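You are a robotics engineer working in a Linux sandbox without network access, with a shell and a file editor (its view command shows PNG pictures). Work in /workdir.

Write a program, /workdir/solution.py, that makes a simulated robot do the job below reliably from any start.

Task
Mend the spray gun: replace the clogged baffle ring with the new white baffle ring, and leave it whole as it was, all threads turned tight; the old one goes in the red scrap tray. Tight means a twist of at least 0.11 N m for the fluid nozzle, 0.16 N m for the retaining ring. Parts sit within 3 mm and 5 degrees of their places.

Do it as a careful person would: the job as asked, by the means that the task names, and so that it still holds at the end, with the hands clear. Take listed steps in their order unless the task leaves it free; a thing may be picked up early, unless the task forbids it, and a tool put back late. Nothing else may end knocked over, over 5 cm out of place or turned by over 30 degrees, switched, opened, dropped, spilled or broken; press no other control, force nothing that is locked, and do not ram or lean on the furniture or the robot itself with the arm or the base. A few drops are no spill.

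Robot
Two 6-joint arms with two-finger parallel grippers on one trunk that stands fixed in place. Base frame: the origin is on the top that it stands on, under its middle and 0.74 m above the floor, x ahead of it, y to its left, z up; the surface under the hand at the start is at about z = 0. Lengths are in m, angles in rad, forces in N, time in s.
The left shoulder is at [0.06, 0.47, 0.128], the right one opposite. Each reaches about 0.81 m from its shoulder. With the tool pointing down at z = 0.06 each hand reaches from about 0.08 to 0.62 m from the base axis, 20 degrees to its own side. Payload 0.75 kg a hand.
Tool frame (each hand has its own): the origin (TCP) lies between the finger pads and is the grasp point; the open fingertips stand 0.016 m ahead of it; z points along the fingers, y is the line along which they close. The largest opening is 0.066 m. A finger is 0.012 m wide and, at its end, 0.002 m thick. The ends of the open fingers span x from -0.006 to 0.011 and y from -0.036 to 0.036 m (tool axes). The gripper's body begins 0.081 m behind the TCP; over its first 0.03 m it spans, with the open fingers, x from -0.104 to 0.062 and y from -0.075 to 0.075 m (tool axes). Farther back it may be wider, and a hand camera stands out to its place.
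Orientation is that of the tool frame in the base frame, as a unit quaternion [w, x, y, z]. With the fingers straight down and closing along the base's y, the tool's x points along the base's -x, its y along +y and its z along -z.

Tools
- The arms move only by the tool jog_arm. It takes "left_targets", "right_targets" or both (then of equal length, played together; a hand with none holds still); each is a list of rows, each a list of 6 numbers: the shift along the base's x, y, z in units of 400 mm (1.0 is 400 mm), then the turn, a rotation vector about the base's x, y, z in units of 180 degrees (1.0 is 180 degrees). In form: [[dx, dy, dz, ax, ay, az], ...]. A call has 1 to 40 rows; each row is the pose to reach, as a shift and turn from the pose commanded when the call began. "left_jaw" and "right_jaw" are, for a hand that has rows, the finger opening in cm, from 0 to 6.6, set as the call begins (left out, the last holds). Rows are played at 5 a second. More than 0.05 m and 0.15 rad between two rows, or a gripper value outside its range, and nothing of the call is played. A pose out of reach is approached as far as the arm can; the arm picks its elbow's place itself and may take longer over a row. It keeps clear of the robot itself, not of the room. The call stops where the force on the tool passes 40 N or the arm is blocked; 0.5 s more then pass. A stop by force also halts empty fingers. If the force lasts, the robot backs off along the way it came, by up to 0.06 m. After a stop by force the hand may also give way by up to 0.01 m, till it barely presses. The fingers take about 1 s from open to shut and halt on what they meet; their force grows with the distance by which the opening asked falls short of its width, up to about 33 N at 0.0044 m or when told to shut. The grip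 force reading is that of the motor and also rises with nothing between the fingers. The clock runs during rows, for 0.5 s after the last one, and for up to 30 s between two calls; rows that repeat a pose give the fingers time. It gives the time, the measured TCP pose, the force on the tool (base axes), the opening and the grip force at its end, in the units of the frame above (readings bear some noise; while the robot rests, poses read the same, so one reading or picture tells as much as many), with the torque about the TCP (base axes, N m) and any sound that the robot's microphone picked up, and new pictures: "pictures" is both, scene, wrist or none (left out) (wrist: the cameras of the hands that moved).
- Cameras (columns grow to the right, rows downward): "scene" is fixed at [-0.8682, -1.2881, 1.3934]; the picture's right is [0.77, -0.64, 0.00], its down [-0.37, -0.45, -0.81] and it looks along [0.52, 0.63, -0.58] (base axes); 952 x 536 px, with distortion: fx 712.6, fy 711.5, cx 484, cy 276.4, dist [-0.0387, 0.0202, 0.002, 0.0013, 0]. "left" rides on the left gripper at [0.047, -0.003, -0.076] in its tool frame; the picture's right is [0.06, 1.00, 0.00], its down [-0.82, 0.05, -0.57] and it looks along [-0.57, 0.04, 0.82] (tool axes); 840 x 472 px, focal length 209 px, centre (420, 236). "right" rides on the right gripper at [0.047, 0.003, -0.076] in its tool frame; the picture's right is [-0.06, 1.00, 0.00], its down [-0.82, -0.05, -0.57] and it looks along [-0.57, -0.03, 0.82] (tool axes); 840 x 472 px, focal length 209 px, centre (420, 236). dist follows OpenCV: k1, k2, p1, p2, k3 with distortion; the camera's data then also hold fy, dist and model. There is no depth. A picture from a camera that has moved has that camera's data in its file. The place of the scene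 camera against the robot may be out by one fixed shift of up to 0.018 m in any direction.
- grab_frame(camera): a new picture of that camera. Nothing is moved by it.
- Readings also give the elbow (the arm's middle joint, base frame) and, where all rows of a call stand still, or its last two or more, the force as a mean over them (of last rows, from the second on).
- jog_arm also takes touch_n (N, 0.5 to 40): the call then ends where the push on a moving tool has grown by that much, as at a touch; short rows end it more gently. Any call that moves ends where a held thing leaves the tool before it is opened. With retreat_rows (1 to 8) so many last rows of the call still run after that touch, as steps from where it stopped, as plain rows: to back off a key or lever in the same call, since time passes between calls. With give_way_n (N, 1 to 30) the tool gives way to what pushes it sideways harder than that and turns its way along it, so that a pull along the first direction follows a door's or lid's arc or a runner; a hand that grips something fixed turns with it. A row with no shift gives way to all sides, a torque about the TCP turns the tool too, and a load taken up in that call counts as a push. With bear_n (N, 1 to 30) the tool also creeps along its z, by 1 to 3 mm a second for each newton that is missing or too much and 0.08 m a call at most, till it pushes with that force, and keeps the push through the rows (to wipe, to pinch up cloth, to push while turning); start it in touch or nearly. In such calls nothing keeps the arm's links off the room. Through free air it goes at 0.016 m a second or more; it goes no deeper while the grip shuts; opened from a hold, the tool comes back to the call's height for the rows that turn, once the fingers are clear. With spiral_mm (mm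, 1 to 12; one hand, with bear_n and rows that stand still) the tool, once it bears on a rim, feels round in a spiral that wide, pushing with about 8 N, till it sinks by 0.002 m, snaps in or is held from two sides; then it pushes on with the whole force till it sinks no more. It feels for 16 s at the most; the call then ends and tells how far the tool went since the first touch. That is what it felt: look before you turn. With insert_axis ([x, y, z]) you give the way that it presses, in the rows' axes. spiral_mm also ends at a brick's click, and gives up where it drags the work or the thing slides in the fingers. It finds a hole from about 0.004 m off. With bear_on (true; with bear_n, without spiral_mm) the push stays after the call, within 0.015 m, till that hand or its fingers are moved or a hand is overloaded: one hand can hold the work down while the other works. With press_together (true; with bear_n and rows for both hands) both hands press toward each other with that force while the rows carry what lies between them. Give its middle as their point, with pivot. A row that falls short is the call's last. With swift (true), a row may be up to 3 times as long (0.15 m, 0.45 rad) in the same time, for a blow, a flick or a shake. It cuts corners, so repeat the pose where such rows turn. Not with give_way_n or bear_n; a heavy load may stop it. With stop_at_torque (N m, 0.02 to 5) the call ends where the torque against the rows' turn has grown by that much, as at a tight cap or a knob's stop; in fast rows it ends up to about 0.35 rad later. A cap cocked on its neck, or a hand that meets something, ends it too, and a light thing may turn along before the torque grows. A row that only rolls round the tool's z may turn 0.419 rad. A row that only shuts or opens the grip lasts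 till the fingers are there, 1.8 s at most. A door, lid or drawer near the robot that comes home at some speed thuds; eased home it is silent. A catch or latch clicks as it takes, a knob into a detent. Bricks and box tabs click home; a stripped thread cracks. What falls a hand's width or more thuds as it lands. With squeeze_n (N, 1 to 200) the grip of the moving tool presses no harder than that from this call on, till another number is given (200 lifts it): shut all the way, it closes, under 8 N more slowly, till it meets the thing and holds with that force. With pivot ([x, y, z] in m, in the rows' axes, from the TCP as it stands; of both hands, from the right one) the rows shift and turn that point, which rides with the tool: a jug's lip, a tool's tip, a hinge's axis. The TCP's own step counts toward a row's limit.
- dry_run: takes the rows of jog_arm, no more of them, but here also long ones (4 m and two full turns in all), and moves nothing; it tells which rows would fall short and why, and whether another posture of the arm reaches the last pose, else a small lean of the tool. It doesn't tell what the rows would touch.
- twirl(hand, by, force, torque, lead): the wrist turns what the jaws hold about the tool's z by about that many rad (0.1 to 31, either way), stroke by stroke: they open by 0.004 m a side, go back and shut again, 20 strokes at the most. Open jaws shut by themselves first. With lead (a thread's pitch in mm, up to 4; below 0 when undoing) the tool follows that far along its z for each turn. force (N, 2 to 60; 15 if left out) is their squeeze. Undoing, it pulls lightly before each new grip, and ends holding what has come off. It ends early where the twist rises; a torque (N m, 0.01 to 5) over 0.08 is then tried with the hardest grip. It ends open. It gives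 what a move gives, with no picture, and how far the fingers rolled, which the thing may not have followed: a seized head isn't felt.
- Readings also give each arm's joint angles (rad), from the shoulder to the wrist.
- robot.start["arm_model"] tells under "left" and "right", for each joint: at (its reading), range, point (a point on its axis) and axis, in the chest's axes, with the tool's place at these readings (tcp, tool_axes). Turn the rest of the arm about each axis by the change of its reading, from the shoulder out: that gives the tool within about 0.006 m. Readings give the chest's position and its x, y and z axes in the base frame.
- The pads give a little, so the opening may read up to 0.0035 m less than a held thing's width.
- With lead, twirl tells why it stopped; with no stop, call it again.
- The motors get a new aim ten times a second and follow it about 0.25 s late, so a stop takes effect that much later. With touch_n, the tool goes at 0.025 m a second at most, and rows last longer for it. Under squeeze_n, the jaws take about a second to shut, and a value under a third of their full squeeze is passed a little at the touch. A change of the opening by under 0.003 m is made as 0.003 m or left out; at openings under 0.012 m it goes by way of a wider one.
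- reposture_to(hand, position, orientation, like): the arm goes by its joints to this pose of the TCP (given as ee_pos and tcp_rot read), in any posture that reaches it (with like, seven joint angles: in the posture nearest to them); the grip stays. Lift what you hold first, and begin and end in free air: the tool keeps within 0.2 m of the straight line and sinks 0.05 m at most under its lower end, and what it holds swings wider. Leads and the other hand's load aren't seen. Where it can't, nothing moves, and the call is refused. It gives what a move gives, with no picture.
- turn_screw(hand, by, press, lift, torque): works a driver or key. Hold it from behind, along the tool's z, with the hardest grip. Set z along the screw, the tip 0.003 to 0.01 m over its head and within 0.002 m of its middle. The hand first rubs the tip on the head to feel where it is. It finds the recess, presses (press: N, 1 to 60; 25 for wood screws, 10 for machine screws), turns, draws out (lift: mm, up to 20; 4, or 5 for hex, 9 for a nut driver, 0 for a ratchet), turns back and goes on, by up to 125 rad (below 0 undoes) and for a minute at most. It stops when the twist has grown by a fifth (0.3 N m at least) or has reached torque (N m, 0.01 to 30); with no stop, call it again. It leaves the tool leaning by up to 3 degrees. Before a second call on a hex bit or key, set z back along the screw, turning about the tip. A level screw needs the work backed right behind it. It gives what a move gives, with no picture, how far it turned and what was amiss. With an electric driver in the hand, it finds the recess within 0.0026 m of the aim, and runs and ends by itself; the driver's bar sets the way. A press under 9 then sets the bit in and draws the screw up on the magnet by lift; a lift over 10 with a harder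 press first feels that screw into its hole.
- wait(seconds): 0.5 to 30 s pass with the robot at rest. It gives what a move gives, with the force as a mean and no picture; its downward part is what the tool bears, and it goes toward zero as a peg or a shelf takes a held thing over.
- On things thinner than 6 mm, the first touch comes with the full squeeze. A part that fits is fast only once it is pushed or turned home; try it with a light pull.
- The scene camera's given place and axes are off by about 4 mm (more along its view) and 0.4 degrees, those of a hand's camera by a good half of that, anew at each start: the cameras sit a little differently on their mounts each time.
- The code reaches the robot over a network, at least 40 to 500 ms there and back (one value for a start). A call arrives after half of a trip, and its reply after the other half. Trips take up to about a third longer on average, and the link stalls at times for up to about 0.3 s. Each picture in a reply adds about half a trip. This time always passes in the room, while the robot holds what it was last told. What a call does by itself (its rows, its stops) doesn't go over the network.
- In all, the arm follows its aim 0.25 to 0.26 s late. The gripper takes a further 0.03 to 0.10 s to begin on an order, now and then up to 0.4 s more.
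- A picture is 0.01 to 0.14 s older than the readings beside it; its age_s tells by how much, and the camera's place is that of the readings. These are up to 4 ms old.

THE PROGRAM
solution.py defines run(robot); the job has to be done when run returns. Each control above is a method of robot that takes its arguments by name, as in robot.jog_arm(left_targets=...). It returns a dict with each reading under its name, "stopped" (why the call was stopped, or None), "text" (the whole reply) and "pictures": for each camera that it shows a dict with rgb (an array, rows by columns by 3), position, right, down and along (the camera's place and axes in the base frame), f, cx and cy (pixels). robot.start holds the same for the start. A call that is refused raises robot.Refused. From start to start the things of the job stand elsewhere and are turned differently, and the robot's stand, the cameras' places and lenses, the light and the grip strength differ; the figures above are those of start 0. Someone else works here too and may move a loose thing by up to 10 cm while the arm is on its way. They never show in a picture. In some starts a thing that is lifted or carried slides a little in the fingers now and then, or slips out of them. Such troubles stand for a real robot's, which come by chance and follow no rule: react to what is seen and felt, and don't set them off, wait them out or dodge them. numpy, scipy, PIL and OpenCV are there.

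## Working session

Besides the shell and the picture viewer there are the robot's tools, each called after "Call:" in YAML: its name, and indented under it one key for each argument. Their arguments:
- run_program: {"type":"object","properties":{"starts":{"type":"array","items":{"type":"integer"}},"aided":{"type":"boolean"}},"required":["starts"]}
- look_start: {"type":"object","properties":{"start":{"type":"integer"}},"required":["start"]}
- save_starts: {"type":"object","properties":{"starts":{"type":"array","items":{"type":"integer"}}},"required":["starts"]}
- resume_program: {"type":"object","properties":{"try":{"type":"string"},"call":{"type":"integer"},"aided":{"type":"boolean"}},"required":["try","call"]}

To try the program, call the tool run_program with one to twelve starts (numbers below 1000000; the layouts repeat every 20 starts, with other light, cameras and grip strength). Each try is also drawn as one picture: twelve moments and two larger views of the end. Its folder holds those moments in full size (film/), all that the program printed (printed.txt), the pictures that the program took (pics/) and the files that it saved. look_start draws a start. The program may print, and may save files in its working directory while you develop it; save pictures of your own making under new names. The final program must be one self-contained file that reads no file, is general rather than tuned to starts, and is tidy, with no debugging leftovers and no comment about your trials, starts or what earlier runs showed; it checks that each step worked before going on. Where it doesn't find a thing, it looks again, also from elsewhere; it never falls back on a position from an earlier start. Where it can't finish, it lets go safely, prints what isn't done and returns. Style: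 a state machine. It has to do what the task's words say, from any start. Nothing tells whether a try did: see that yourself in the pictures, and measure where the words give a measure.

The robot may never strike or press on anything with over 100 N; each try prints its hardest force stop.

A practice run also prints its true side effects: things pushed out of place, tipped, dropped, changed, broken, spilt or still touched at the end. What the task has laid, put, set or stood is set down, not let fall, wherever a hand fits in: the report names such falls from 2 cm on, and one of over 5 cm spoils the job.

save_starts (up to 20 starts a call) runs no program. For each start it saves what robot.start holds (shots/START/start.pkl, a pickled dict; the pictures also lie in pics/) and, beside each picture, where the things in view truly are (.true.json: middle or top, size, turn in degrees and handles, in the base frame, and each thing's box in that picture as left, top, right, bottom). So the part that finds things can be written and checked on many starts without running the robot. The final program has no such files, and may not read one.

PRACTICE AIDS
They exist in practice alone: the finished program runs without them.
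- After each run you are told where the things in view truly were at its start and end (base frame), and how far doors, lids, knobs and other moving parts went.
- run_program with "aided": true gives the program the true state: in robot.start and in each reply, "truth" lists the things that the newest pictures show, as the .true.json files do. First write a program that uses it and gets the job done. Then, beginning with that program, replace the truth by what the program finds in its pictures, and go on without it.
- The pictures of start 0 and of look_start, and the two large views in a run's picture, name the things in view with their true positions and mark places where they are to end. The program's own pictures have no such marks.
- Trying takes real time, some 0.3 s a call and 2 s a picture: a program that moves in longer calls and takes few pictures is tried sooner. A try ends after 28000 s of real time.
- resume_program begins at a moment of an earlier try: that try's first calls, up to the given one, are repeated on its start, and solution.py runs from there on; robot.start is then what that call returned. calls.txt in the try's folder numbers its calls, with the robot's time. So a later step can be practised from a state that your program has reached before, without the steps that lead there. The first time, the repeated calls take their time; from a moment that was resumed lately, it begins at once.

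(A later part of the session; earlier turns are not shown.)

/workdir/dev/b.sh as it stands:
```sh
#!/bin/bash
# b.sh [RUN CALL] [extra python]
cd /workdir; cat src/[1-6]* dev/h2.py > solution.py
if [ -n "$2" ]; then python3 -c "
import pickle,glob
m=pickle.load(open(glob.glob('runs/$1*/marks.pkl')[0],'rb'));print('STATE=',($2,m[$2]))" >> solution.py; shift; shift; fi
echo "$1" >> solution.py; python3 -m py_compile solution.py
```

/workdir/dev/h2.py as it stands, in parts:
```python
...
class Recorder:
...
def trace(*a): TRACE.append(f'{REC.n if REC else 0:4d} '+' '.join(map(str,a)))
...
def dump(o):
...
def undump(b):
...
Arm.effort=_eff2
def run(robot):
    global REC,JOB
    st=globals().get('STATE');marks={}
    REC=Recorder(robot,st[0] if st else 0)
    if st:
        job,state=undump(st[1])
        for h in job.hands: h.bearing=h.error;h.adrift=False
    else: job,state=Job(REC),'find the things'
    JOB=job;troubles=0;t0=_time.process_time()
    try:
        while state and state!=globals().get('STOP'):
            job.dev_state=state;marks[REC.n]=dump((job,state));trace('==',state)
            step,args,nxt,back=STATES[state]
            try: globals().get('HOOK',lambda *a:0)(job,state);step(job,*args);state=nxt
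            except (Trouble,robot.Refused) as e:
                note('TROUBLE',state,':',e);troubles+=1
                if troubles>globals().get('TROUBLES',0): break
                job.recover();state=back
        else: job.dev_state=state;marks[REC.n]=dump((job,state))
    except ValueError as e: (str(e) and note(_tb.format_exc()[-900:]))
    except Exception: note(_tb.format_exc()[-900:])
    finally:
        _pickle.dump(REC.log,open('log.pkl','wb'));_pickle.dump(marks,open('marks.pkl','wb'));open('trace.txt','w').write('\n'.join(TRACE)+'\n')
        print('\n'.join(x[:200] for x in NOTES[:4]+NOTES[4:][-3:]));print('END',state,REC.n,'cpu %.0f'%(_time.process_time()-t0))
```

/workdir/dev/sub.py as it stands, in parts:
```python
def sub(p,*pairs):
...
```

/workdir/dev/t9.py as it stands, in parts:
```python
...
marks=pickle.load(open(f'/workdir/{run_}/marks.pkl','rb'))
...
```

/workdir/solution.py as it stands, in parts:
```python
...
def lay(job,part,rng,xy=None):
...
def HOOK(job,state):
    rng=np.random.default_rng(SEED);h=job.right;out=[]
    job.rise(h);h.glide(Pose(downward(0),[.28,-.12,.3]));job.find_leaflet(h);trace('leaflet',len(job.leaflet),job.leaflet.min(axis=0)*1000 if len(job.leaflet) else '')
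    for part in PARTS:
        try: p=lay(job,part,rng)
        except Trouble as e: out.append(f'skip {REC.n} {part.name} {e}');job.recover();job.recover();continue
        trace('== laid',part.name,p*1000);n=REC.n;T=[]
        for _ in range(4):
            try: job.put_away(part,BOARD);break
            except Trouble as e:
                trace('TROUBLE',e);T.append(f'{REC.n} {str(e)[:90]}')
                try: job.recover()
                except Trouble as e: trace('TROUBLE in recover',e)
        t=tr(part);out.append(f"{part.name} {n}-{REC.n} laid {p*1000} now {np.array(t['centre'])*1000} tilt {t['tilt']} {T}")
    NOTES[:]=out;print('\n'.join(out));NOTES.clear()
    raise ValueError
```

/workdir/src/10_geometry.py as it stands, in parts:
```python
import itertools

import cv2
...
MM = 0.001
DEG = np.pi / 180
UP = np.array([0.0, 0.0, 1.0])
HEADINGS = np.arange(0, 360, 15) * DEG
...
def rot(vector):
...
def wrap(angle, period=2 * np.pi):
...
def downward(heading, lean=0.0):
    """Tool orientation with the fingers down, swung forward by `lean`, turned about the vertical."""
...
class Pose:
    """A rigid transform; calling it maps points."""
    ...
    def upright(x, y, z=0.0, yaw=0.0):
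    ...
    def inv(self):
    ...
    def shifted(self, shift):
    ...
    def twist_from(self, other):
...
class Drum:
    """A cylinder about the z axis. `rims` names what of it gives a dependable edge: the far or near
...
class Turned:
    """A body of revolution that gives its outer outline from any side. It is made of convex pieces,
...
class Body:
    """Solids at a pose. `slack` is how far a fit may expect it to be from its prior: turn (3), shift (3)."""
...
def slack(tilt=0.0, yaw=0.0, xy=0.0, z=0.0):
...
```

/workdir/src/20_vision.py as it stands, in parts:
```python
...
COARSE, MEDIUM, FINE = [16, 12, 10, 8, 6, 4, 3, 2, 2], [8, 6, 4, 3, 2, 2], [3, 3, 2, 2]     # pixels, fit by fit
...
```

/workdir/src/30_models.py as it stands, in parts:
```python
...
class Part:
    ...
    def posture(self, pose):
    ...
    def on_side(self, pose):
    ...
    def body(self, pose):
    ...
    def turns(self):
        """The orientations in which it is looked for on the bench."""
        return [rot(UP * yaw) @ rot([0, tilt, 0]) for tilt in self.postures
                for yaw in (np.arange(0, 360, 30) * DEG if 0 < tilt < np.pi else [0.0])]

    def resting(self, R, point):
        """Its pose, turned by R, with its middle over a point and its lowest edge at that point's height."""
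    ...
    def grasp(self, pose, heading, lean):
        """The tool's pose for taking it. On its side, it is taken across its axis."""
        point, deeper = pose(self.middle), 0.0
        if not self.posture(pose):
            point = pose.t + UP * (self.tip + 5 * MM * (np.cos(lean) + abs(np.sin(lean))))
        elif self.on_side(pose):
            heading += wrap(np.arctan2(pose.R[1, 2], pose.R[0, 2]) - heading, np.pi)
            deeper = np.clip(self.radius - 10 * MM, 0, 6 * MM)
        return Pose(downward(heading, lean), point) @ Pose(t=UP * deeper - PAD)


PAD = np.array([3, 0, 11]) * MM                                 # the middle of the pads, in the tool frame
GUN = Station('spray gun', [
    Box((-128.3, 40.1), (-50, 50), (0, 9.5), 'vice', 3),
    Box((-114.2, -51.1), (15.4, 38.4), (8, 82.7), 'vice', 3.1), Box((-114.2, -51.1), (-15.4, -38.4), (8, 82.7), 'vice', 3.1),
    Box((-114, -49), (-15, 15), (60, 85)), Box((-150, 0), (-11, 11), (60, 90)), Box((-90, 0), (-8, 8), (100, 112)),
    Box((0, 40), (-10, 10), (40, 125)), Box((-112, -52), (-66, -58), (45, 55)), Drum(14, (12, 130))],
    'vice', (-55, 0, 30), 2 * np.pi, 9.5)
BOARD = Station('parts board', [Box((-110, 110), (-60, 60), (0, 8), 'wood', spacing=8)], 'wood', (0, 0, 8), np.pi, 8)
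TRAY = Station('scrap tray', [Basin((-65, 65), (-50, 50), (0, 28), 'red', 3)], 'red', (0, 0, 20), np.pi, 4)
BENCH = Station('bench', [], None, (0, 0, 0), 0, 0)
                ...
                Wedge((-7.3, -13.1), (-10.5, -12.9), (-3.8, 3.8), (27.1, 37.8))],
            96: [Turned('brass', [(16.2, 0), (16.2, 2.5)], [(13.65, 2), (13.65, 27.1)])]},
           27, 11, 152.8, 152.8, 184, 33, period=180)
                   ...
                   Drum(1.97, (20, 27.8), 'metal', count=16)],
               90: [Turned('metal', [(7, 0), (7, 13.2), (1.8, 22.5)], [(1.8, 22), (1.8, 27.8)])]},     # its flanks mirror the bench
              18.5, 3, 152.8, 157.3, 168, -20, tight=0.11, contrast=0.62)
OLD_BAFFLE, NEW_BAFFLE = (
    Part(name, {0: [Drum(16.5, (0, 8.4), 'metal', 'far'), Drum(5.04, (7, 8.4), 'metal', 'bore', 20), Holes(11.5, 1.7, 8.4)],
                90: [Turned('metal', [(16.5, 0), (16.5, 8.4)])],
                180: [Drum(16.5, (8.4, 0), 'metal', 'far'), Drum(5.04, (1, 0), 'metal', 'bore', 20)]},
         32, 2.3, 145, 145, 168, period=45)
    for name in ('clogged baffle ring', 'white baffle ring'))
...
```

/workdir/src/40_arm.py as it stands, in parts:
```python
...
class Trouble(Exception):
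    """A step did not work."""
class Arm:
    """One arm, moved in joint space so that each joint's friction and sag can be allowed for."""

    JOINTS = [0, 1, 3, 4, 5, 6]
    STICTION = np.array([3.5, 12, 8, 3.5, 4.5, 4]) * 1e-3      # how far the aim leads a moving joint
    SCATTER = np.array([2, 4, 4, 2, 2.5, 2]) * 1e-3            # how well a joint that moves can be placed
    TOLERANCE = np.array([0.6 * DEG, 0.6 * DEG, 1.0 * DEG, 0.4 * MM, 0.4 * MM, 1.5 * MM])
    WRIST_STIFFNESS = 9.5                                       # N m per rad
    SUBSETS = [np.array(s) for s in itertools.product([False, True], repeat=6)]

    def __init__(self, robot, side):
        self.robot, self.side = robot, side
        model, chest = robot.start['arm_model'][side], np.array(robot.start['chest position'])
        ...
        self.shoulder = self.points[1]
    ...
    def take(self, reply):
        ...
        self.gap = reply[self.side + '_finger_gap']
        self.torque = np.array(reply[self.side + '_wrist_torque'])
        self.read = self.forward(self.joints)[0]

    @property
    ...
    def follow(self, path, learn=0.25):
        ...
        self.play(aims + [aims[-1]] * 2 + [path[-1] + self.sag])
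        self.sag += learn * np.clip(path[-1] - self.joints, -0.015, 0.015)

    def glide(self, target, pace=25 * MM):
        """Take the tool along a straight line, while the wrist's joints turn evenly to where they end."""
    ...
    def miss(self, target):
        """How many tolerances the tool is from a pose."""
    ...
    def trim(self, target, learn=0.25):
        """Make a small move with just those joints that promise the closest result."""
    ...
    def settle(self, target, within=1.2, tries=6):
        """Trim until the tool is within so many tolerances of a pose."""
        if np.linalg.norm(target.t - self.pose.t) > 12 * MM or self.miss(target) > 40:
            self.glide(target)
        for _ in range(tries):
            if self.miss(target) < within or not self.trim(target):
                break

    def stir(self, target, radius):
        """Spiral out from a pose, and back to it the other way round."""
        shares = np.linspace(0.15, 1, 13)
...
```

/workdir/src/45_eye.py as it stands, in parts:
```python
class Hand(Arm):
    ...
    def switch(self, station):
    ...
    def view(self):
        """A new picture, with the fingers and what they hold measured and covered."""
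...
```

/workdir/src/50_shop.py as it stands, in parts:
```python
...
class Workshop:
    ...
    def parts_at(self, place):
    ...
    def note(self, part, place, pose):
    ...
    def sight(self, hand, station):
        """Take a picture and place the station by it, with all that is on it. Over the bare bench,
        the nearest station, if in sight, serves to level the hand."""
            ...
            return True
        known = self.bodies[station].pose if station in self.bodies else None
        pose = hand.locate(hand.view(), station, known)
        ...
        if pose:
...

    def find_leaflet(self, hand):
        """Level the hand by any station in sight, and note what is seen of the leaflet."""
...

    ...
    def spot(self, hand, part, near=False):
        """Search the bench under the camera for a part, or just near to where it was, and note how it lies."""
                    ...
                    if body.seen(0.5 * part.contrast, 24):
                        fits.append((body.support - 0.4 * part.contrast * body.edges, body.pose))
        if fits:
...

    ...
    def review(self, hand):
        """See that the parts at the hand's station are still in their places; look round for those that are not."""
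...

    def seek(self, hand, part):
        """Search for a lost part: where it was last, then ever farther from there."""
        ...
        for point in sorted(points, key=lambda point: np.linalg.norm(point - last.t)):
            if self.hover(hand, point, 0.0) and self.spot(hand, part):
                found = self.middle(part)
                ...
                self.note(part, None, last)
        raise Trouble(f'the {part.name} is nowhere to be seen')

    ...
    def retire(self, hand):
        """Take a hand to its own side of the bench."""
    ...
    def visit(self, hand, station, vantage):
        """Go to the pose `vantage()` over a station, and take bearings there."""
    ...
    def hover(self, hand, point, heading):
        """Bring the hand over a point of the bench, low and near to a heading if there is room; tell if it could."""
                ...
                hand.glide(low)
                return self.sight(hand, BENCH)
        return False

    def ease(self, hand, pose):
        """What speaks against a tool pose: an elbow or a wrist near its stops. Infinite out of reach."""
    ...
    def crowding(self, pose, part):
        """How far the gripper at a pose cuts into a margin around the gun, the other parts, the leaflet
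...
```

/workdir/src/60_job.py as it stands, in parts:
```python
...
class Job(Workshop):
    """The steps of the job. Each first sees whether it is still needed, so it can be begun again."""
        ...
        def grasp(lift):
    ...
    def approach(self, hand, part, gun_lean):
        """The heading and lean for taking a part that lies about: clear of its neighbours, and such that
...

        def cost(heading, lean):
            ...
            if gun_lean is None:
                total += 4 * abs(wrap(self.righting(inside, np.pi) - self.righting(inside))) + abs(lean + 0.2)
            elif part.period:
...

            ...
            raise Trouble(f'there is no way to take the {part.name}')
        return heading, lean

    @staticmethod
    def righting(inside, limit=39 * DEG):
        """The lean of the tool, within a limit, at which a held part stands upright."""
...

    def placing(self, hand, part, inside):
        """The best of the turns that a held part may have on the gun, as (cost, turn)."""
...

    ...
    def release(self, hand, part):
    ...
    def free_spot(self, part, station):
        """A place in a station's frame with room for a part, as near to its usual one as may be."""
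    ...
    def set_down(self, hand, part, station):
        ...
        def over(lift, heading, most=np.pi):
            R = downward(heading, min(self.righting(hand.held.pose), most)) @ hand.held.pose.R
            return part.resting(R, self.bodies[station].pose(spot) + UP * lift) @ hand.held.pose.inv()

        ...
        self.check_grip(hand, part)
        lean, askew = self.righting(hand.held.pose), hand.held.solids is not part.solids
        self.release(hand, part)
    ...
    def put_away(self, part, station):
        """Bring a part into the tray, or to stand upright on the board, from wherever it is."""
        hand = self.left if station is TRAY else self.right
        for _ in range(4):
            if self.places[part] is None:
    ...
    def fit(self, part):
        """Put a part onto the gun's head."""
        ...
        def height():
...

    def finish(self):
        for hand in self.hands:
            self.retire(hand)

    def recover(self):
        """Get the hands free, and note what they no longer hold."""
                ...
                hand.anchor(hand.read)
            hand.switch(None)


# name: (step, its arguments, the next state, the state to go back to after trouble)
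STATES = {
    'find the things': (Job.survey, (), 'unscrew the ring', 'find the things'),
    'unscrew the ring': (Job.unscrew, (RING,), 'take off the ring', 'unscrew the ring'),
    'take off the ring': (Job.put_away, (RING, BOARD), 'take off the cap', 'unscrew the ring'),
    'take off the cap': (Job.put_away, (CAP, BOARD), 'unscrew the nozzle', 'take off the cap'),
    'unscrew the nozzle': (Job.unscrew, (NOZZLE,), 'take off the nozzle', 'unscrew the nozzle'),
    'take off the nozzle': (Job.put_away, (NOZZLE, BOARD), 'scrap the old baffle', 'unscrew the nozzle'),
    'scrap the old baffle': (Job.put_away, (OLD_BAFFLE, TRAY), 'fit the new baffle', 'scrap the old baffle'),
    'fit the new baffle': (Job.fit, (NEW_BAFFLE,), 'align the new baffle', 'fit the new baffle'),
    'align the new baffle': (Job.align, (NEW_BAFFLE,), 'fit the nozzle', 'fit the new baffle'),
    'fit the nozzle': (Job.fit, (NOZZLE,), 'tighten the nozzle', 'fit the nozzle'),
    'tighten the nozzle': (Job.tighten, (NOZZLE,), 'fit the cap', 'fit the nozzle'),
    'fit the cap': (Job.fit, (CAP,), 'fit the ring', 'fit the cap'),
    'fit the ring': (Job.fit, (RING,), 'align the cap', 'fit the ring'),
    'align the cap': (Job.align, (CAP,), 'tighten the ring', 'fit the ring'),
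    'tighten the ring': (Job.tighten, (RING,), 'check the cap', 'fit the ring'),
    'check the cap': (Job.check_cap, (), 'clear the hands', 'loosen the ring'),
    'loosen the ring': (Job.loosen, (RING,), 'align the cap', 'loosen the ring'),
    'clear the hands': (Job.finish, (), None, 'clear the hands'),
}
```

```bash
cd /workdir; cp -r src src_037; python3 - <<'E'
import sys;sys.path.insert(0,'dev')
from sub import sub
sub('src/30_models.py',
("return [rot(UP * yaw) @ rot([0, tilt, 0]) for tilt","return [rot(UP * yaw) @ rot([tilt, 0, 0]) for tilt"),
(("        point, deeper = pose(self.middle), 0.0","        return Pose(downward(heading, lean), point)"),
'''        if self.on_side(pose):
            heading += wrap(np.arctan2(pose.R[1, 2], pose.R[0, 2]) - heading, np.pi)
            point, deeper = pose(self.middle), np.clip(self.radius - 10 * MM, 0, 6 * MM)
        else:
            foot = pose.t - UP * self.height * bool(self.posture(pose))
            point, deeper = foot + UP * (self.tip + 5 * MM * (np.cos(lean) + abs(np.sin(lean)))), 0.0
'''),
("""            96: [Turned('brass', [(16.2, 0), (16.2, 2.5)], [(13.65, 2), (13.65, 27.1)])]},""",
"""            **dict.fromkeys((96, 133), [Turned('brass', [(16.2, 0), (16.2, 2.5)], [(13.65, 2), (13.65, 27.1)])])},"""),
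("""[(1.8, 22), (1.8, 27.8)])]},     # its flanks mirror the bench""",
"""[(1.8, 22), (1.8, 27.8)])],      # its flanks mirror the bench
               119: [Turned('metal', [(9.2, 0), (9.2, 13.2)], [(6, 13), (1.8, 22.5), (1.8, 27.8)]), Drum(4.8, (1, 0), 'metal', 'bore', 20)]},"""),
)
sub('src/40_arm.py',
("        self.torque = np.array(reply[self.side + '_wrist_torque'])\n","        self.torque = np.array(reply[self.side + '_wrist_torque'])\n        self.leaning = reply[self.side + '_wrist_force'][2] > self.FRICTION_N\n"),
("    WRIST_STIFFNESS = 9.5                                       # N m per rad\n","    WRIST_STIFFNESS = 9.5                                       # N m per rad\n    FRICTION_N = 14                                             # an upward force over this is a true touch\n"),
("        self.sag += learn * np.clip(path[-1] - self.joints, -0.015, 0.015)","        if not self.leaning:\n            self.sag += learn * np.clip(path[-1] - self.joints, -0.015, 0.015)"),
('''        """Trim until the tool is within so many tolerances of a pose."""''','''        """Trim until the tool is within so many tolerances of a pose, or just over what it comes down on."""'''),
('''        for _ in range(tries):
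            if self.miss(target) < within or not self.trim(target):
                break
''','''        for _ in range(tries):
            if self.leaning:
                target = Pose(target.R, [*target.t[:2], self.pose.t[2] + 2 * MM])
            if self.miss(target) < within or not self.trim(target):
                break
'''),
)
sub('src/50_shop.py',
(('''        """Take a picture and place the station by it''',"        known = self.bodies[station].pose if"),
'''        """Take a picture and place the station by it, with all that is on it."""
        if station is BENCH:
            self.level(hand)
            return True
'''),
('''    def find_leaflet(self, hand):''','''    def level(self, hand):
        """Over the bare bench, what is in sight of the stations tells the hand's tilt and height."""
        stations = [Body(station.solids, self.bodies[station].pose, slack(0, 4, 12)) for station in (GUN, BOARD, TRAY)]
        tool = hand.view().fit(hand.pose, hand.mount, slack(1, 0, 0, 3), stations, COARSE)
        if sum(body.support for body in stations) > 30:
            hand.error = hand.bearing = tool.twist_from(hand.read)

    def find_leaflet(self, hand):'''),
('''                        fits.append((body.support - 0.4 * part.contrast * body.edges, body.pose))''',
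'''                        as_before = 3 * near * body.pose.R[:, 2] @ self.bodies[part].pose.R[:, 2]
                        fits.append((body.support - 0.4 * part.contrast * body.edges + as_before, body.pose))'''),
(("            if self.hover(hand, point, 0.0) and self.spot(hand, part):","        raise Trouble(f'the {part.name} is nowhere"),
'''            if self.hover(hand, point, 0.0) and self.spot(hand, part) and self.confirm(hand, part):
                return
            self.note(part, None, last)
'''),
('''    def seek(self, hand, part):''','''    def confirm(self, hand, part):
        """Look at a spotted part from other sides till two views agree on how it lies."""
        for _ in range(3):
            before, middle = self.bodies[part].pose, self.middle(part)
            if not (self.hover(hand, middle, hand.pose.yaw + 90 * DEG) and self.spot(hand, part, near=True)):
                break
            pose = self.bodies[part].pose
            if (part.posture(pose) == part.posture(before) and abs(pose.R[:, 2] @ before.R[:, 2]) > 0.9
                    and np.linalg.norm(self.middle(part) - middle) < 0.02):
                return True
        return False

    def seek(self, hand, part):'''),
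("                return self.sight(hand, BENCH)\n","                self.level(hand)\n                return True\n"),
)
sub('src/60_job.py',
('''            self.sight(hand, BENCH)
            self.spot(hand, part, near=True)
''','''            self.level(hand)
'''),
("total += 4 * abs(wrap(self.righting(inside, np.pi) - self.righting(inside))) + abs(lean + 0.2)",
 "total += 4 * abs(self.righting(part, inside, -np.pi, np.pi) - self.righting(part, inside)) + abs(lean + 0.2)"),
("        return heading, lean\n\n    @staticmethod","        return part.grasp(pose, heading, lean).yaw, lean\n\n    @staticmethod"),
(("    def righting(inside, limit","    def placing("),
'''    def righting(part, inside, least=-39 * DEG, most=45 * DEG):
        """The lean of the tool, within limits, at which a held part stands upright. Scrap may lie either way up."""
        lean = np.arctan2(-inside.R[0, 2], -inside.R[2, 2])
        return np.clip(wrap(lean, np.pi) if part is OLD_BAFFLE else lean, least, most)

'''),
("R = downward(heading, min(self.righting(hand.held.pose), most))","R = downward(heading, min(self.righting(part, hand.held.pose), most))"),
("lean, askew = self.righting(hand.held.pose),","lean, askew = self.righting(part, hand.held.pose),"),
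("        hand = self.left if station is TRAY else self.right\n        for _ in range(4):","        hand = self.left if station is TRAY else self.right\n        for _ in range(6):"),
)
E
cat dev/t10.py | head -30; sed -n 1,60p dev/pics.py
```

```text
# offline: spot PART in board pictures, present or absent
import sys;sys.path.insert(0,'/workdir/dev')
from pics import *
G=globals()
for f in sorted(glob.glob('/workdir/src/[1-6]*'))+['/workdir/dev/h2.py']: exec(open(f).read(),G)
class Fake:
    n=0;truth={};pic={}
    def grab_frame(s,camera): return {'pictures':{camera:s.p}}
REC=Fake();part=eval(sys.argv[1]);ims=[];lab=[]
_f=View.fit;FITS=[]
def f2(self,*x,**k):
    r=_f(self,*x,**k);FITS.append(x[3][0]);return r
View.fit=f2
for run in sys.argv[3:]:
  run_=glob.glob(f'/workdir/runs/{run}*')[0][9:];marks=pickle.load(open(f'/workdir/{run_}/marks.pkl','rb'));job,_=undump(marks[sorted(marks)[1]]);job.dev_state=''
  S=[(d,p) for d,p in shots(run_) if 'fit' in d and any(n=='BOARD' for n,_,_ in d['bodies']) and not d['held'] and .06<d['fit'][1][2]<.13]
  st=pickle.load(open(f'/workdir/shots/{run.split("start")[1]}/start.pkl','rb'))
  for h in job.hands:
    REC.p=st['pictures'][h.side];h.robot=REC;h.take(st);h.error=np.zeros(6);h.held=None;job.find_leaflet(h)
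  S=S[1:]
  for d,p in S[::int(sys.argv[2])]:
    REC.n=d['n'];REC.p=p;REC.pic={};h=job.right;h.robot=REC;h.take(d);h.error=h.bearing=Pose(*d['fit'][:2]).twist_from(h.read);h.mount=Pose(*d['fit'][2:]);h.held=None;h.station=BOARD
    for q in list(job.places): job.note(q,GUN,job.on_gun(.15))
    for n,R,t in d['bodies']:
        o=eval(n)
        if o is BOARD: job.bodies[o]=Body(o.solids,Pose(R,t))
        else: job.note(o,BOARD,Pose(R,t))
    c=job.middle(part) if job.places[part] is BOARD else None
    FITS.clear();ok=job.spot(h,part);e=c is not None and np.linalg.norm(job.middle(part)-c)/MM
    F=sorted(FITS,key=lambda b:.4*part.contrast*b.edges-b.support);near=[b for b in F if c is not None and np.linalg.norm(b.pose(part.middle)-c)<.012];far=[b for b in F if b not in near]
import sys;sys.path.insert(0,'/workdir/dev')
from tools import *
from PIL import Image
def shots(run,tag=None):
    L=pickle.load(open(f'/workdir/{run}/log.pkl','rb'));F={}
    for f in sorted(glob.glob(f'/workdir/{run}/pics/*.png')):
        im=np.array(Image.open(f).convert('RGB'));F[int(im[::7,::7].sum())]=(f,im)
    out=[]
    last={}
    for d in L:
        if 'right_joint angles' in d: last={k:v for k,v in d.items() if k[:5] in('right','left_')}
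        else: d.update(last)
        if d['call']=='grab_frame' and (tag is None or any(d.get('tag','').strip().startswith(t) for t in tag.split(','))):
            (c,p),=d['pictures'].items()
            if p['sum'] in F: p=dict(p,rgb=F[p['sum']][1],file=F[p['sum']][0]);out.append((d,p))
    return out
if __name__=='__main__':
    S=shots(sys.argv[1],sys.argv[2] if sys.argv[2]!='-' else None);S=eval('S['+sys.argv[3]+']');crop=eval(sys.argv[4]);k=float(sys.argv[5])
    mont([p['rgb'] for d,p in S],'/workdir/v/a.png',crop=crop,k=k,cols=int(1800//((crop[2]-crop[0])*k)),labels=[f"{d['n']} {d.get('tag')}" for d,p in S])
```

```bash
cd /workdir; python3 - <<'E'
import sys;sys.path.insert(0,'dev')
from sub import sub
sub('src/10_geometry.py',("import itertools\n","import collections\nimport itertools\n"))
sub('src/60_job.py',
('''    def finish(self):
        for hand in self.hands:
            self.retire(hand)

''','''    def check_tray(self):
        if self.places[OLD_BAFFLE] is TRAY:
            heading = min(HEADINGS, key=lambda heading: abs(wrap(heading - self.bodies[TRAY].pose.yaw - np.pi / 2, np.pi))
                          + self.crowding(self.over_scrap(heading, 0.08), OLD_BAFFLE) + self.ease(self.left, self.over_scrap(heading, 0.08)))
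        self.put_away(OLD_BAFFLE, TRAY)

    def finish(self):
        for hand in self.hands:
            self.retire(hand)

    # -- trouble

'''))
sub('src/60_job.py',
(("    def check_tray(self):","    def finish(self):"),
'''    def check_tray(self):
        if self.places[OLD_BAFFLE] is TRAY:
            stance = self.approach(self.left, OLD_BAFFLE, 0.0)
            self.visit(self.left, TRAY, lambda: Pose(downward(*stance), self.middle(OLD_BAFFLE) + UP * 0.2))
            self.left.glide(Pose(downward(*stance), self.middle(OLD_BAFFLE) + UP * 0.08))
            self.review(self.left)
        self.put_away(OLD_BAFFLE, TRAY)

'''),
('''            hand.switch(None)


# name''','''            hand.switch(None)

    def attempt(self, step, *arguments):
        """Carry out a step and tell if it worked. If not, say why and get ready for the next."""
        for action, given in [(step, arguments)] + [(Job.recover, ())] * 3:
            try:
                action(self, *given)
                return action is step
            except Exception as trouble:
                print(f'Setback: {trouble}')
        return False

    def lower(self, hand, part, station):
        """Without looking, feel the held part down onto a station and let go."""
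        spot = self.bodies[station].pose(self.free_spot(part, station))
        hand.glide(Pose(downward(0), spot + UP * 0.2))
        hand.switch(station)
        tool = part.resting(downward(0) @ hand.held.pose.R, spot) @ hand.held.pose.inv()
        for lift in (0.03, 0.01, 0):
            hand.settle(tool.shifted(UP * lift))
        self.release(hand, part)

    def give_up(self):
        """Set down what the hands hold, and take them away."""
        for hand, step in itertools.product(self.hands, (Job.set_down, Job.lower)):
            for part in self.parts_at(hand):
                self.attempt(step, hand, part, TRAY if hand is self.left else BOARD)
        self.attempt(Job.finish)


# name'''),
("""    'check the cap': (Job.check_cap, (), 'clear the hands', 'loosen the ring'),
""","""    'check the cap': (Job.check_cap, (), 'check the tray', 'loosen the ring'),
"""),
("""    'clear the hands': (Job.finish, (), None, 'clear the hands'),
}
""","""    'check the tray': (Job.check_tray, (), 'clear the hands', 'check the tray'),
    'clear the hands': (Job.finish, (), None, 'clear the hands'),
}
PATIENCE = 6        # setbacks in one state


def work(job, state):
    setbacks = collections.Counter()
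    while state:
        step, arguments, following, fallback = STATES[state]
        if job.attempt(step, *arguments):
            state = following
        elif setbacks[state] < PATIENCE:
            setbacks[state] += 1
            state = fallback
        else:
            job.give_up()
            undone = [state]
            while STATES[undone[-1]][2]:
                undone.append(STATES[undone[-1]][2])
            print('Not done:', ', '.join(undone))
            return
    print('The spray gun is mended.')


def run(robot):
    work(Job(robot), 'find the things')
"""))
sub('dev/h2.py',
(("def run(robot):",None),'''class Halt(BaseException): pass
def run(robot):
    global REC,JOB,print
    st=globals().get('STATE');marks={}
    REC=Recorder(robot,st[0] if st else 0)
    if st:
        job,state=undump(st[1])
        for h in job.hands: h.bearing=h.error;h.adrift=False
    else: job,state=Job(REC),'find the things'
    JOB=job;troubles=[];t0=_time.process_time();_print=print;print=lambda *a:(trace if a[0].startswith('Setback') else note)(*a)
    def wrapped(state,step):
        def f(job,*a):
            job.dev_state=state;marks[REC.n]=dump((job,state));trace('==',state)
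            if state==globals().get('STOP'): raise Halt
            try: globals().get('HOOK',lambda *a:0)(job,state);step(job,*a)
            except Exception as e:
                note('TROUBLE',state,':',e if isinstance(e,(Trouble,robot.Refused)) else _tb.format_exc()[-500:]);troubles.append(e)
                if len(troubles)>globals().get('TROUBLES',0): raise Halt
                raise
        return f
    for k,v in STATES.items(): STATES[k]=(wrapped(k,v[0]),*v[1:])
    try: work(job,state)
    except Halt: pass
    except Exception: note(_tb.format_exc()[-900:])
    finally:
        _pickle.dump(REC.log,open('log.pkl','wb'));_pickle.dump(marks,open('marks.pkl','wb'));open('trace.txt','w').write('\\n'.join(TRACE)+'\\n')
        _print('\\n'.join(x[:200] if 'File' not in x else x for x in NOTES[:4]+NOTES[4:][-4:]));_print('END',job.dev_state,REC.n,'cpu %.0f'%(_time.process_time()-t0))
'''))
sub('dev/lay.hook',("    NOTES[:]=out;print('\\n'.join(out));NOTES.clear()\n    raise ValueError","    NOTES[:]=out\n    raise Halt"))
E
python3 dev/t9.py 037_start3 276 NOZZLE 313 318 323 330 354 383 414; cp v/a.png v/b.png; python3 dev/t9.py 037_start3 276 CAP $(grep -E "spot air cap" runs/037_start3/trace.txt | awk '{print $1}')
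```

```text
313 z98 off32 NOZZLE True 6 a-7 | near ['6mm t119 44/63', '4mm t119 26/61'] far ['146mm t90 17/21'] 7s
318 z163 off134 NOZZLE True 15 a0 | near ['15mm t0 33/62'] far ['16mm t0 35/60'] 8s
323 z95 off35 NOZZLE True 8 a-11 | near ['9mm t119 40/64', '6mm t119 29/58'] far ['124mm t119 16/23'] 7s
330 z80 off14 NOZZLE True 17 a162 | near ['9mm t0 7/58'] far ['175mm t0 20/29'] 8s
354 z76 off8 NOZZLE True 4 a-8 | near ['4mm t119 37/61', '4mm t0 17/59'] far ['191mm t119 23/30'] 7s
383 z77 off10 NOZZLE True 4 a-1 | near ['4mm t119 37/62', '9mm t90 10/40'] far ['178mm t0 23/29'] 8s
414 z79 off12 NOZZLE True 3 a3 | near ['3mm t119 38/62', '9mm t90 12/40'] far ['188mm t119 25/34'] 8s
688 z85 off87 CAP True 12 a-87 | near ['12mm t133 57/63', '12mm t133 57/63'] far ['18mm t96 36/65'] 7s
693 z150 off46 CAP True 4 a-86 | near ['4mm t133 59/64', '4mm t133 59/64'] far ['151mm t0 18/44'] 7s
698 z98 off89 CAP False  | near ['10mm t96 19/25', '11mm t133 17/23'] far ['17mm t96 15/21'] 6s
703 z98 off145 CAP True 17 a-85 | near ['15mm t133 16/64'] far ['17mm t133 33/60'] 7s
708 z98 off60 CAP True 4 a-85 | near ['4mm t133 56/66', '4mm t133 51/66'] far ['29mm t0 13/54'] 6s
713 z100 off22 CAP True 7 a-85 | near ['7mm t133 54/65', '7mm t133 54/65'] far ['15mm t96 34/64'] 6s
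719 z79 off39 CAP True 2 a-87 | near ['2mm t133 51/66', '11mm t96 32/63'] far ['15mm t96 37/63'] 6s
735 z101 off9 CAP True 5 a-85 | near ['5mm t133 61/65', '5mm t133 61/65'] far ['15mm t96 27/63'] 6s
740 z100 off87 CAP True 8 a-85 | near ['8mm t133 52/65', '8mm t96 38/67'] far ['17mm t133 20/62'] 6s
745 z100 off20 CAP True 7 a-85 | near ['8mm t133 58/65', '8mm t133 55/65'] far ['122mm t0 22/80'] 6s
751 z80 off37 CAP True 2 a-87 | near ['2mm t133 49/65', '3mm t133 37/65'] far ['92mm t0 29/86'] 6s
765 z101 off24 CAP True 2 a-85 | near ['2mm t133 61/64', '2mm t133 60/64'] far ['160mm t0 17/55'] 6s
770 z100 off82 CAP True 7 a-85 | near ['7mm t133 49/63', '6mm t96 39/67'] far ['16mm t133 23/65'] 6s
775 z101 off23 CAP True 7 a-85 | near ['8mm t133 60/66', '8mm t133 58/66'] far ['121mm t0 15/68'] 6s
781 z80 off40 CAP True 4 a-88 | near ['1mm t133 48/66', '5mm t133 31/66'] far ['88mm t0 36/84'] 6s
793 z107 off13 CAP True 4 a-87 | near ['4mm t133 61/65', '4mm t133 60/65'] far ['23mm t133 22/64'] 7s
798 z102 off111 CAP True 16 a-89 | near ['7mm t96 32/65', '15mm t96 27/64'] far ['16mm t133 56/64'] 7s
803 z107 off14 CAP True 8 a-86 | near ['8mm t133 57/66', '8mm t133 57/66'] far ['17mm t96 29/63'] 6s
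810 z85 off18 CAP True 6 a-86 | near ['6mm t133 57/65', '6mm t133 52/65'] far ['15mm t96 32/64'] 7s
```

```bash
cd /workdir; dev/b.sh 'TROUBLES=5'
```

```text
(no output)
```

Call:
run_program:
  starts: [6,15,10,0,7,12]
  aided: true

```text
start 6: the program ran to its end; ended at 2527 s after 1333 calls; force stops 0; side effects: none; picture: runs/038_start6/film.png
truly, at the start (base frame, m): spray gun vice middle [0.27, 0.071, 0.083], turned -104.0 degrees; white baffle ring middle [0.322, -0.11, 0.019], turned -104.0 degrees; brass air cap middle [0.264, 0.016, 0.173], turned -104.0 degrees; fluid nozzle middle [0.264, 0.016, 0.167], turned -104.0 degrees; retaining ring middle [0.264, 0.016, 0.149], turned -104.0 degrees; red scrap tray inside top [0.264, 0.339, 0.004], turned -72.0 degrees; spray gun leaflet middle [0.517, 0.127, 0.133], turned -81.0 degrees; gun parts board middle [0.285, -0.178, 0.011], turned -104.0 degrees; red scrap tray middle [0.264, 0.339, 0.014], turned -72.0 degrees
truly, at the end (base frame, m): spray gun vice middle [0.267, 0.071, 0.083], turned -106.0 degrees; brass air cap middle [0.259, 0.016, 0.172], turned -106.0 degrees; retaining ring middle [0.259, 0.016, 0.149], turned 126.0 degrees; clogged baffle ring middle [0.266, 0.339, 0.009], turned -75.0 degrees; red scrap tray inside top [0.264, 0.339, 0.004], turned -72.0 degrees; red scrap tray middle [0.264, 0.339, 0.014], turned -72.0 degrees; first print browser page middle [0.363, -0.642, 0.553], turned to -44.0 degrees (shut -55.0, open 55.0); gun parts board middle [0.285, -0.179, 0.011], turned -104.0 degrees; second print browser page middle [0.346, -0.707, 0.553], turned to -36.0 degrees (shut -55.0, open 55.0); spray gun leaflet middle [0.517,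 0.127, 0.133], turned -81.0 degrees
truly, parts that move: first print browser page turns from -55 (shut) to 55 (open) degrees: -44 at the start, -44 to -44 on the way, -44 at the end; second print browser page turns from -55 (shut) to 55 (open) degrees: -36 at the start, -36 to -36 on the way, -36 at the end
 914 TROUBLE fit the cap : the air cap does not go onto the gun
1333 The spray gun is mended.
END clear the hands 1333 cpu 79

start 15: the program ran to its end; ended at 2089 s after 1228 calls; force stops 0; side effects: sg ring is still touched; picture: runs/038_start15/film.png
truly, at the start (base frame, m): spray gun vice middle [0.265, 0.096, 0.083], turned -142.0 degrees; white baffle ring middle [0.336, -0.159, 0.019], turned -93.0 degrees; brass air cap middle [0.226, 0.057, 0.173], turned -142.0 degrees; retaining ring middle [0.226, 0.057, 0.149], turned -142.0 degrees; red scrap tray inside top [0.253, 0.297, 0.004], turned -86.0 degrees; red scrap tray middle [0.253, 0.297, 0.014], turned -86.0 degrees; first print browser page middle [0.363, -0.692, 0.553], turned to -44.0 degrees (shut -55.0, open 55.0); second print browser page middle [0.346, -0.757, 0.553], turned to -36.0 degrees (shut -55.0, open 55.0); spray gun leaflet middle [0.562, 0.06, 0.133], turned -92.0 degrees; gun parts board middle [0.311, -0.232, 0.011], turned -93.0 degrees
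truly, at the end (base frame, m): spray gun vice middle [0.312, 0.058, 0.083], turned -176.0 degrees; white baffle ring middle [0.258, 0.047, 0.149], turned -86.0 degrees; brass air cap middle [0.257, 0.047, 0.172], turned -142.0 degrees; fluid nozzle middle [0.257, 0.046, 0.167], turned 91.0 degrees; retaining ring middle [0.167, -0.298, 0.265], turned -20.0 degrees; clogged baffle ring middle [0.253, 0.297, 0.009], turned -83.0 degrees; red scrap tray inside top [0.253, 0.297, 0.004], turned -86.0 degrees; red scrap tray middle [0.253, 0.297, 0.014], turned -86.0 degrees; gun parts board middle [0.311, -0.232, 0.011], turned -93.0 degrees
truly, parts that move: first print browser page turns from -55 (shut) to 55 (open) degrees: -44 at the start, -44 to -44 on the way, -44 at the end; second print browser page turns from -55 (shut) to 55 (open) degrees: -36 at the start, -36 to -36 on the way, -36 at the end
 127 r look16 False rel[76.6  3.7 85.8] h43 BOA34/36 | held[81.9 -1.3 66.2] tl[-0.2  0.3] in[-1.3 -0.1 20.9] 83/83 true [ 304. -313.] z65 y25 t0 | ring[-75.3  20.   14.5] y-0.1 true [ 336. -159.] z14 
 968 TROUBLE fit the ring : the retaining ring does not go onto the gun
 973 MOVED spray gun vice [0.264, 0.097, 0.083] -> [0.312, 0.058, 0.083] -142.0 -176.0 tilt 0 since 972
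 973 MOVED white baffle ring [0.226, 0.058, 0.149] -> [0.258, 0.047, 0.149] -52.0 -86.0 tilt 0 since 972
1062 TROUBLE fit the ring : the right hand does not get over the spray gun
1116 TROUBLE fit the ring : the right hand does not get over the spray gun
1170 TROUBLE fit the ring : the right hand does not get over the spray gun
1228 TROUBLE fit the ring : the right hand does not get over the spray gun
END fit the ring 1228 cpu 96

start 10: the program ran to its end; ended at 1749 s after 983 calls; force stops 0; side effects: none; picture: runs/038_start10/film.png
truly, at the start (base frame, m): spray gun vice middle [0.248, -0.093, 0.083], turned -106.0 degrees; white baffle ring middle [0.22, -0.261, 0.019], turned -73.0 degrees; brass air cap middle [0.239, -0.148, 0.173], turned -106.0 degrees; fluid nozzle middle [0.239, -0.148, 0.167], turned -106.0 degrees; retaining ring middle [0.239, -0.148, 0.149], turned -106.0 degrees; red scrap tray inside top [0.261, 0.216, 0.004], turned -70.0 degrees; gun parts board middle [0.223, -0.339, 0.011], turned -73.0 degrees; spray gun leaflet middle [0.46, -0.124, 0.133], turned -87.0 degrees; red scrap tray middle [0.261, 0.216, 0.014], turned -70.0 degrees
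truly, at the end (base frame, m): spray gun vice middle [0.248, -0.093, 0.083], turned -107.0 degrees; brass air cap middle [0.239, -0.147, 0.172], turned -107.0 degrees; fluid nozzle middle [0.239, -0.147, 0.167], turned 123.0 degrees; retaining ring middle [0.239, -0.147, 0.149], turned -51.0 degrees; clogged baffle ring middle [0.261, 0.215, 0.009], turned -45.0 degrees; red scrap tray inside top [0.261, 0.216, 0.004], turned -70.0 degrees; spray gun leaflet middle [0.46, -0.124, 0.133], turned -87.0 degrees; gun parts board middle [0.223, -0.339, 0.011], turned -73.0 degrees; red scrap tray middle [0.261, 0.216, 0.014], turned -70.0 degrees
 109 r look16 False rel[77.1 -1.4 92.2] h45 BOA37/40 | held[79.9 -3.3 71.7] tl[-3.1 -2. ] in[ 3.1 -0.1 20.6] 65/80 true [ 247. -418.] z68 y-175 t0 | ring[-75.2  20.1  14.5] y0.0 true [ 220. -261.] z14
 962 TROUBLE check the tray : there is no way to take the clogged baffle ring
 967 TROUBLE check the tray : there is no way to take the clogged baffle ring
 971 TROUBLE check the tray : there is no way to take the clogged baffle ring
 975 TROUBLE check the tray : there is no way to take the clogged baffle ring
 979 TROUBLE check the tray : there is no way to take the clogged baffle ring
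 983 TROUBLE check the tray : there is no way to take the clogged baffle ring
END check the tray 983 cpu 59

start 0: the program ran to its end; ended at 1705 s after 1162 calls; force stops 0; side effects: none; picture: runs/038_start0/film.png
truly, at the start (base frame, m): spray gun vice middle [0.284, -0.025, 0.083], turned -116.0 degrees; white baffle ring middle [0.305, -0.216, 0.019], turned -106.0 degrees; brass air cap middle [0.266, -0.077, 0.173], turned -116.0 degrees; fluid nozzle middle [0.266, -0.077, 0.167], turned -116.0 degrees; retaining ring middle [0.266, -0.077, 0.149], turned -116.0 degrees; red scrap tray inside top [0.231, 0.232, 0.004], turned -95.0 degrees; gun parts board middle [0.266, -0.282, 0.011], turned -106.0 degrees; spray gun leaflet middle [0.531, -0.085, 0.133], turned -92.0 degrees; red scrap tray middle [0.231, 0.232, 0.014], turned -95.0 degrees
truly, at the end (base frame, m): spray gun vice middle [0.283, -0.026, 0.083], turned -116.0 degrees; brass air cap middle [0.265, -0.078, 0.172], turned -116.0 degrees; fluid nozzle middle [0.265, -0.078, 0.167], turned -23.0 degrees; retaining ring middle [0.265, -0.078, 0.149], turned -65.0 degrees; clogged baffle ring middle [0.23, 0.232, 0.009], turned -80.0 degrees; red scrap tray inside top [0.231, 0.232, 0.004], turned -95.0 degrees; spray gun leaflet middle [0.531, -0.085, 0.133], turned -92.0 degrees; gun parts board middle [0.266, -0.282, 0.011], turned -106.0 degrees; red scrap tray middle [0.231, 0.232, 0.014], turned -95.0 degrees
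truly, parts that move: first print browser page turns from -55 (shut) to 55 (open) degrees: -44 at the start, -44 to -44 on the way, -44 at the end
 409 TROUBLE fit the nozzle : the fluid nozzle has slid in the fingers
 432 r spot fluid nozzle False [ 267.5 -257.    16. ] t0 a56 true [ 269. -263.] z8 y-118 t0 rel[-22.2   2.   72.8] h45 NOZ2/21
1145 TROUBLE check the tray : there is no way to take the clogged baffle ring
1150 TROUBLE check the tray : there is no way to take the clogged baffle ring
1154 TROUBLE check the tray : there is no way to take the clogged baffle ring
1158 TROUBLE check the tray : there is no way to take the clogged baffle ring
1162 TROUBLE check the tray : there is no way to take the clogged baffle ring
END check the tray 1162 cpu 66

start 7: the program ran to its end; ended at 1661 s after 1021 calls; force stops 0; side effects: none; picture: runs/038_start7/film.png
truly, at the start (base frame, m): spray gun vice middle [0.175, -0.03, 0.083], turned -126.0 degrees; white baffle ring middle [0.25, -0.2, 0.019], turned -87.0 degrees; brass air cap middle [0.148, -0.079, 0.173], turned -126.0 degrees; retaining ring middle [0.148, -0.079, 0.149], turned -126.0 degrees; red scrap tray inside top [0.172, 0.266, 0.004], turned -116.0 degrees; spray gun leaflet middle [0.458, -0.135, 0.133], turned -86.0 degrees; gun parts board middle [0.233, -0.276, 0.011], turned -87.0 degrees; red scrap tray middle [0.172, 0.266, 0.014], turned -116.0 degrees
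truly, at the end (base frame, m): spray gun vice middle [0.174, -0.03, 0.083], turned -126.0 degrees; brass air cap middle [0.148, -0.079, 0.172], turned -126.0 degrees; fluid nozzle middle [0.148, -0.079, 0.167], turned -102.0 degrees; retaining ring middle [0.148, -0.079, 0.149], turned 110.0 degrees; clogged baffle ring middle [0.172, 0.266, 0.009], turned 98.0 degrees; red scrap tray inside top [0.172, 0.266, 0.004], turned -116.0 degrees; gun parts board middle [0.233, -0.276, 0.011], turned -87.0 degrees; red scrap tray middle [0.172, 0.266, 0.014], turned -116.0 degrees; spray gun leaflet middle [0.458, -0.135, 0.133], turned -86.0 degrees
truly, parts that move: first print browser page turns from -55 (shut) to 55 (open) degrees: -44 at the start, -44 to -44 on the way, -44 at the end
 122 r look16 False rel[74.5 -0.3 92.1] h45 BOA42/45 | held[78.1 -1.5 70.8] tl[-3.3 -3.3] in[ 3.7 -0.3 21.3] 67/80 true [ 241. -357.] z66 y-2 t1 | ring[-75.1  20.3  14.5] y0.0 true [ 250. -200.] z14 y
 160 r look16 False rel[ 32.6 -15.6  94.7] h105 BOA60/60 NEW12/12 | held[ 35.2 -15.2  67.1] tl[-0.2  0.2] in[ 1.9 -0.  27.7] 81/84 y-83.0 true [ 220. -312.] z66 y9 t1 | ring[-75.1  20.3  14.5] y0.0 tr
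 264 r look16 False rel[-22.4   3.5  86.8] h45 BOA44/44 NEW1/1 | held[-20.6   1.4  66.6] tl[ 0.2 -0.4] in[ 2.4  0.  20.2] 40/46 true [ 235. -256.] z66 y5 t2 | ring[-75.1  20.3  14.5] y0.0 true [ 250. 
1000 TROUBLE check the tray : there is no way to take the clogged baffle ring
1009 TROUBLE check the tray : there is no way to take the clogged baffle ring
1013 TROUBLE check the tray : there is no way to take the clogged baffle ring
1017 TROUBLE check the tray : there is no way to take the clogged baffle ring
1021 TROUBLE check the tray : there is no way to take the clogged baffle ring
END check the tray 1021 cpu 59

start 12: the program ran to its end; ended at 1479 s after 1023 calls; force stops 0; side effects: none; picture: runs/038_start12/film.png
truly, at the start (base frame, m): spray gun vice middle [0.279, -0.021, 0.083], turned -114.0 degrees; white baffle ring middle [0.344, -0.273, 0.019], turned -125.0 degrees; brass air cap middle [0.263, -0.074, 0.173], turned -114.0 degrees; fluid nozzle middle [0.263, -0.074, 0.167], turned -114.0 degrees; retaining ring middle [0.263, -0.074, 0.149], turned -114.0 degrees; red scrap tray inside top [0.343, 0.198, 0.004], turned -85.0 degrees; gun parts board middle [0.285, -0.324, 0.011], turned -125.0 degrees; spray gun leaflet middle [0.565, -0.177, 0.133], turned -90.0 degrees; red scrap tray middle [0.343, 0.198, 0.014], turned -85.0 degrees
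truly, at the end (base frame, m): spray gun vice middle [0.279, -0.021, 0.083], turned -114.0 degrees; brass air cap middle [0.263, -0.074, 0.172], turned -114.0 degrees; fluid nozzle middle [0.263, -0.074, 0.167], turned 156.0 degrees; retaining ring middle [0.263, -0.074, 0.149], turned 124.0 degrees; clogged baffle ring middle [0.343, 0.198, 0.009], turned 97.0 degrees; red scrap tray inside top [0.343, 0.198, 0.004], turned -85.0 degrees; gun parts board middle [0.285, -0.324, 0.011], turned -125.0 degrees; spray gun leaflet middle [0.565, -0.177, 0.133], turned -90.0 degrees; red scrap tray middle [0.343, 0.198, 0.014], turned -85.0 degrees
 239 r look16 False rel[-21.3   1.9  88.6] h44 BOA34/34 RIN6/6 | held[-19.7   1.4  66.5] tl[1.6 0. ] in[ 2.  -0.1 22.1] 35/43 true [ 297. -308.] z67 y-122 t0 | ring[80.   1.   8.2] true [ 241. -390.] 
1002 TROUBLE check the tray : there is no way to take the clogged baffle ring
1007 TROUBLE check the tray : there is no way to take the clogged baffle ring
1011 TROUBLE check the tray : there is no way to take the clogged baffle ring
1015 TROUBLE check the tray : there is no way to take the clogged baffle ring
1019 TROUBLE check the tray : there is no way to take the clogged baffle ring
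1023 TROUBLE check the tray : there is no way to take the clogged baffle ring
END check the tray 1023 cpu 57
```

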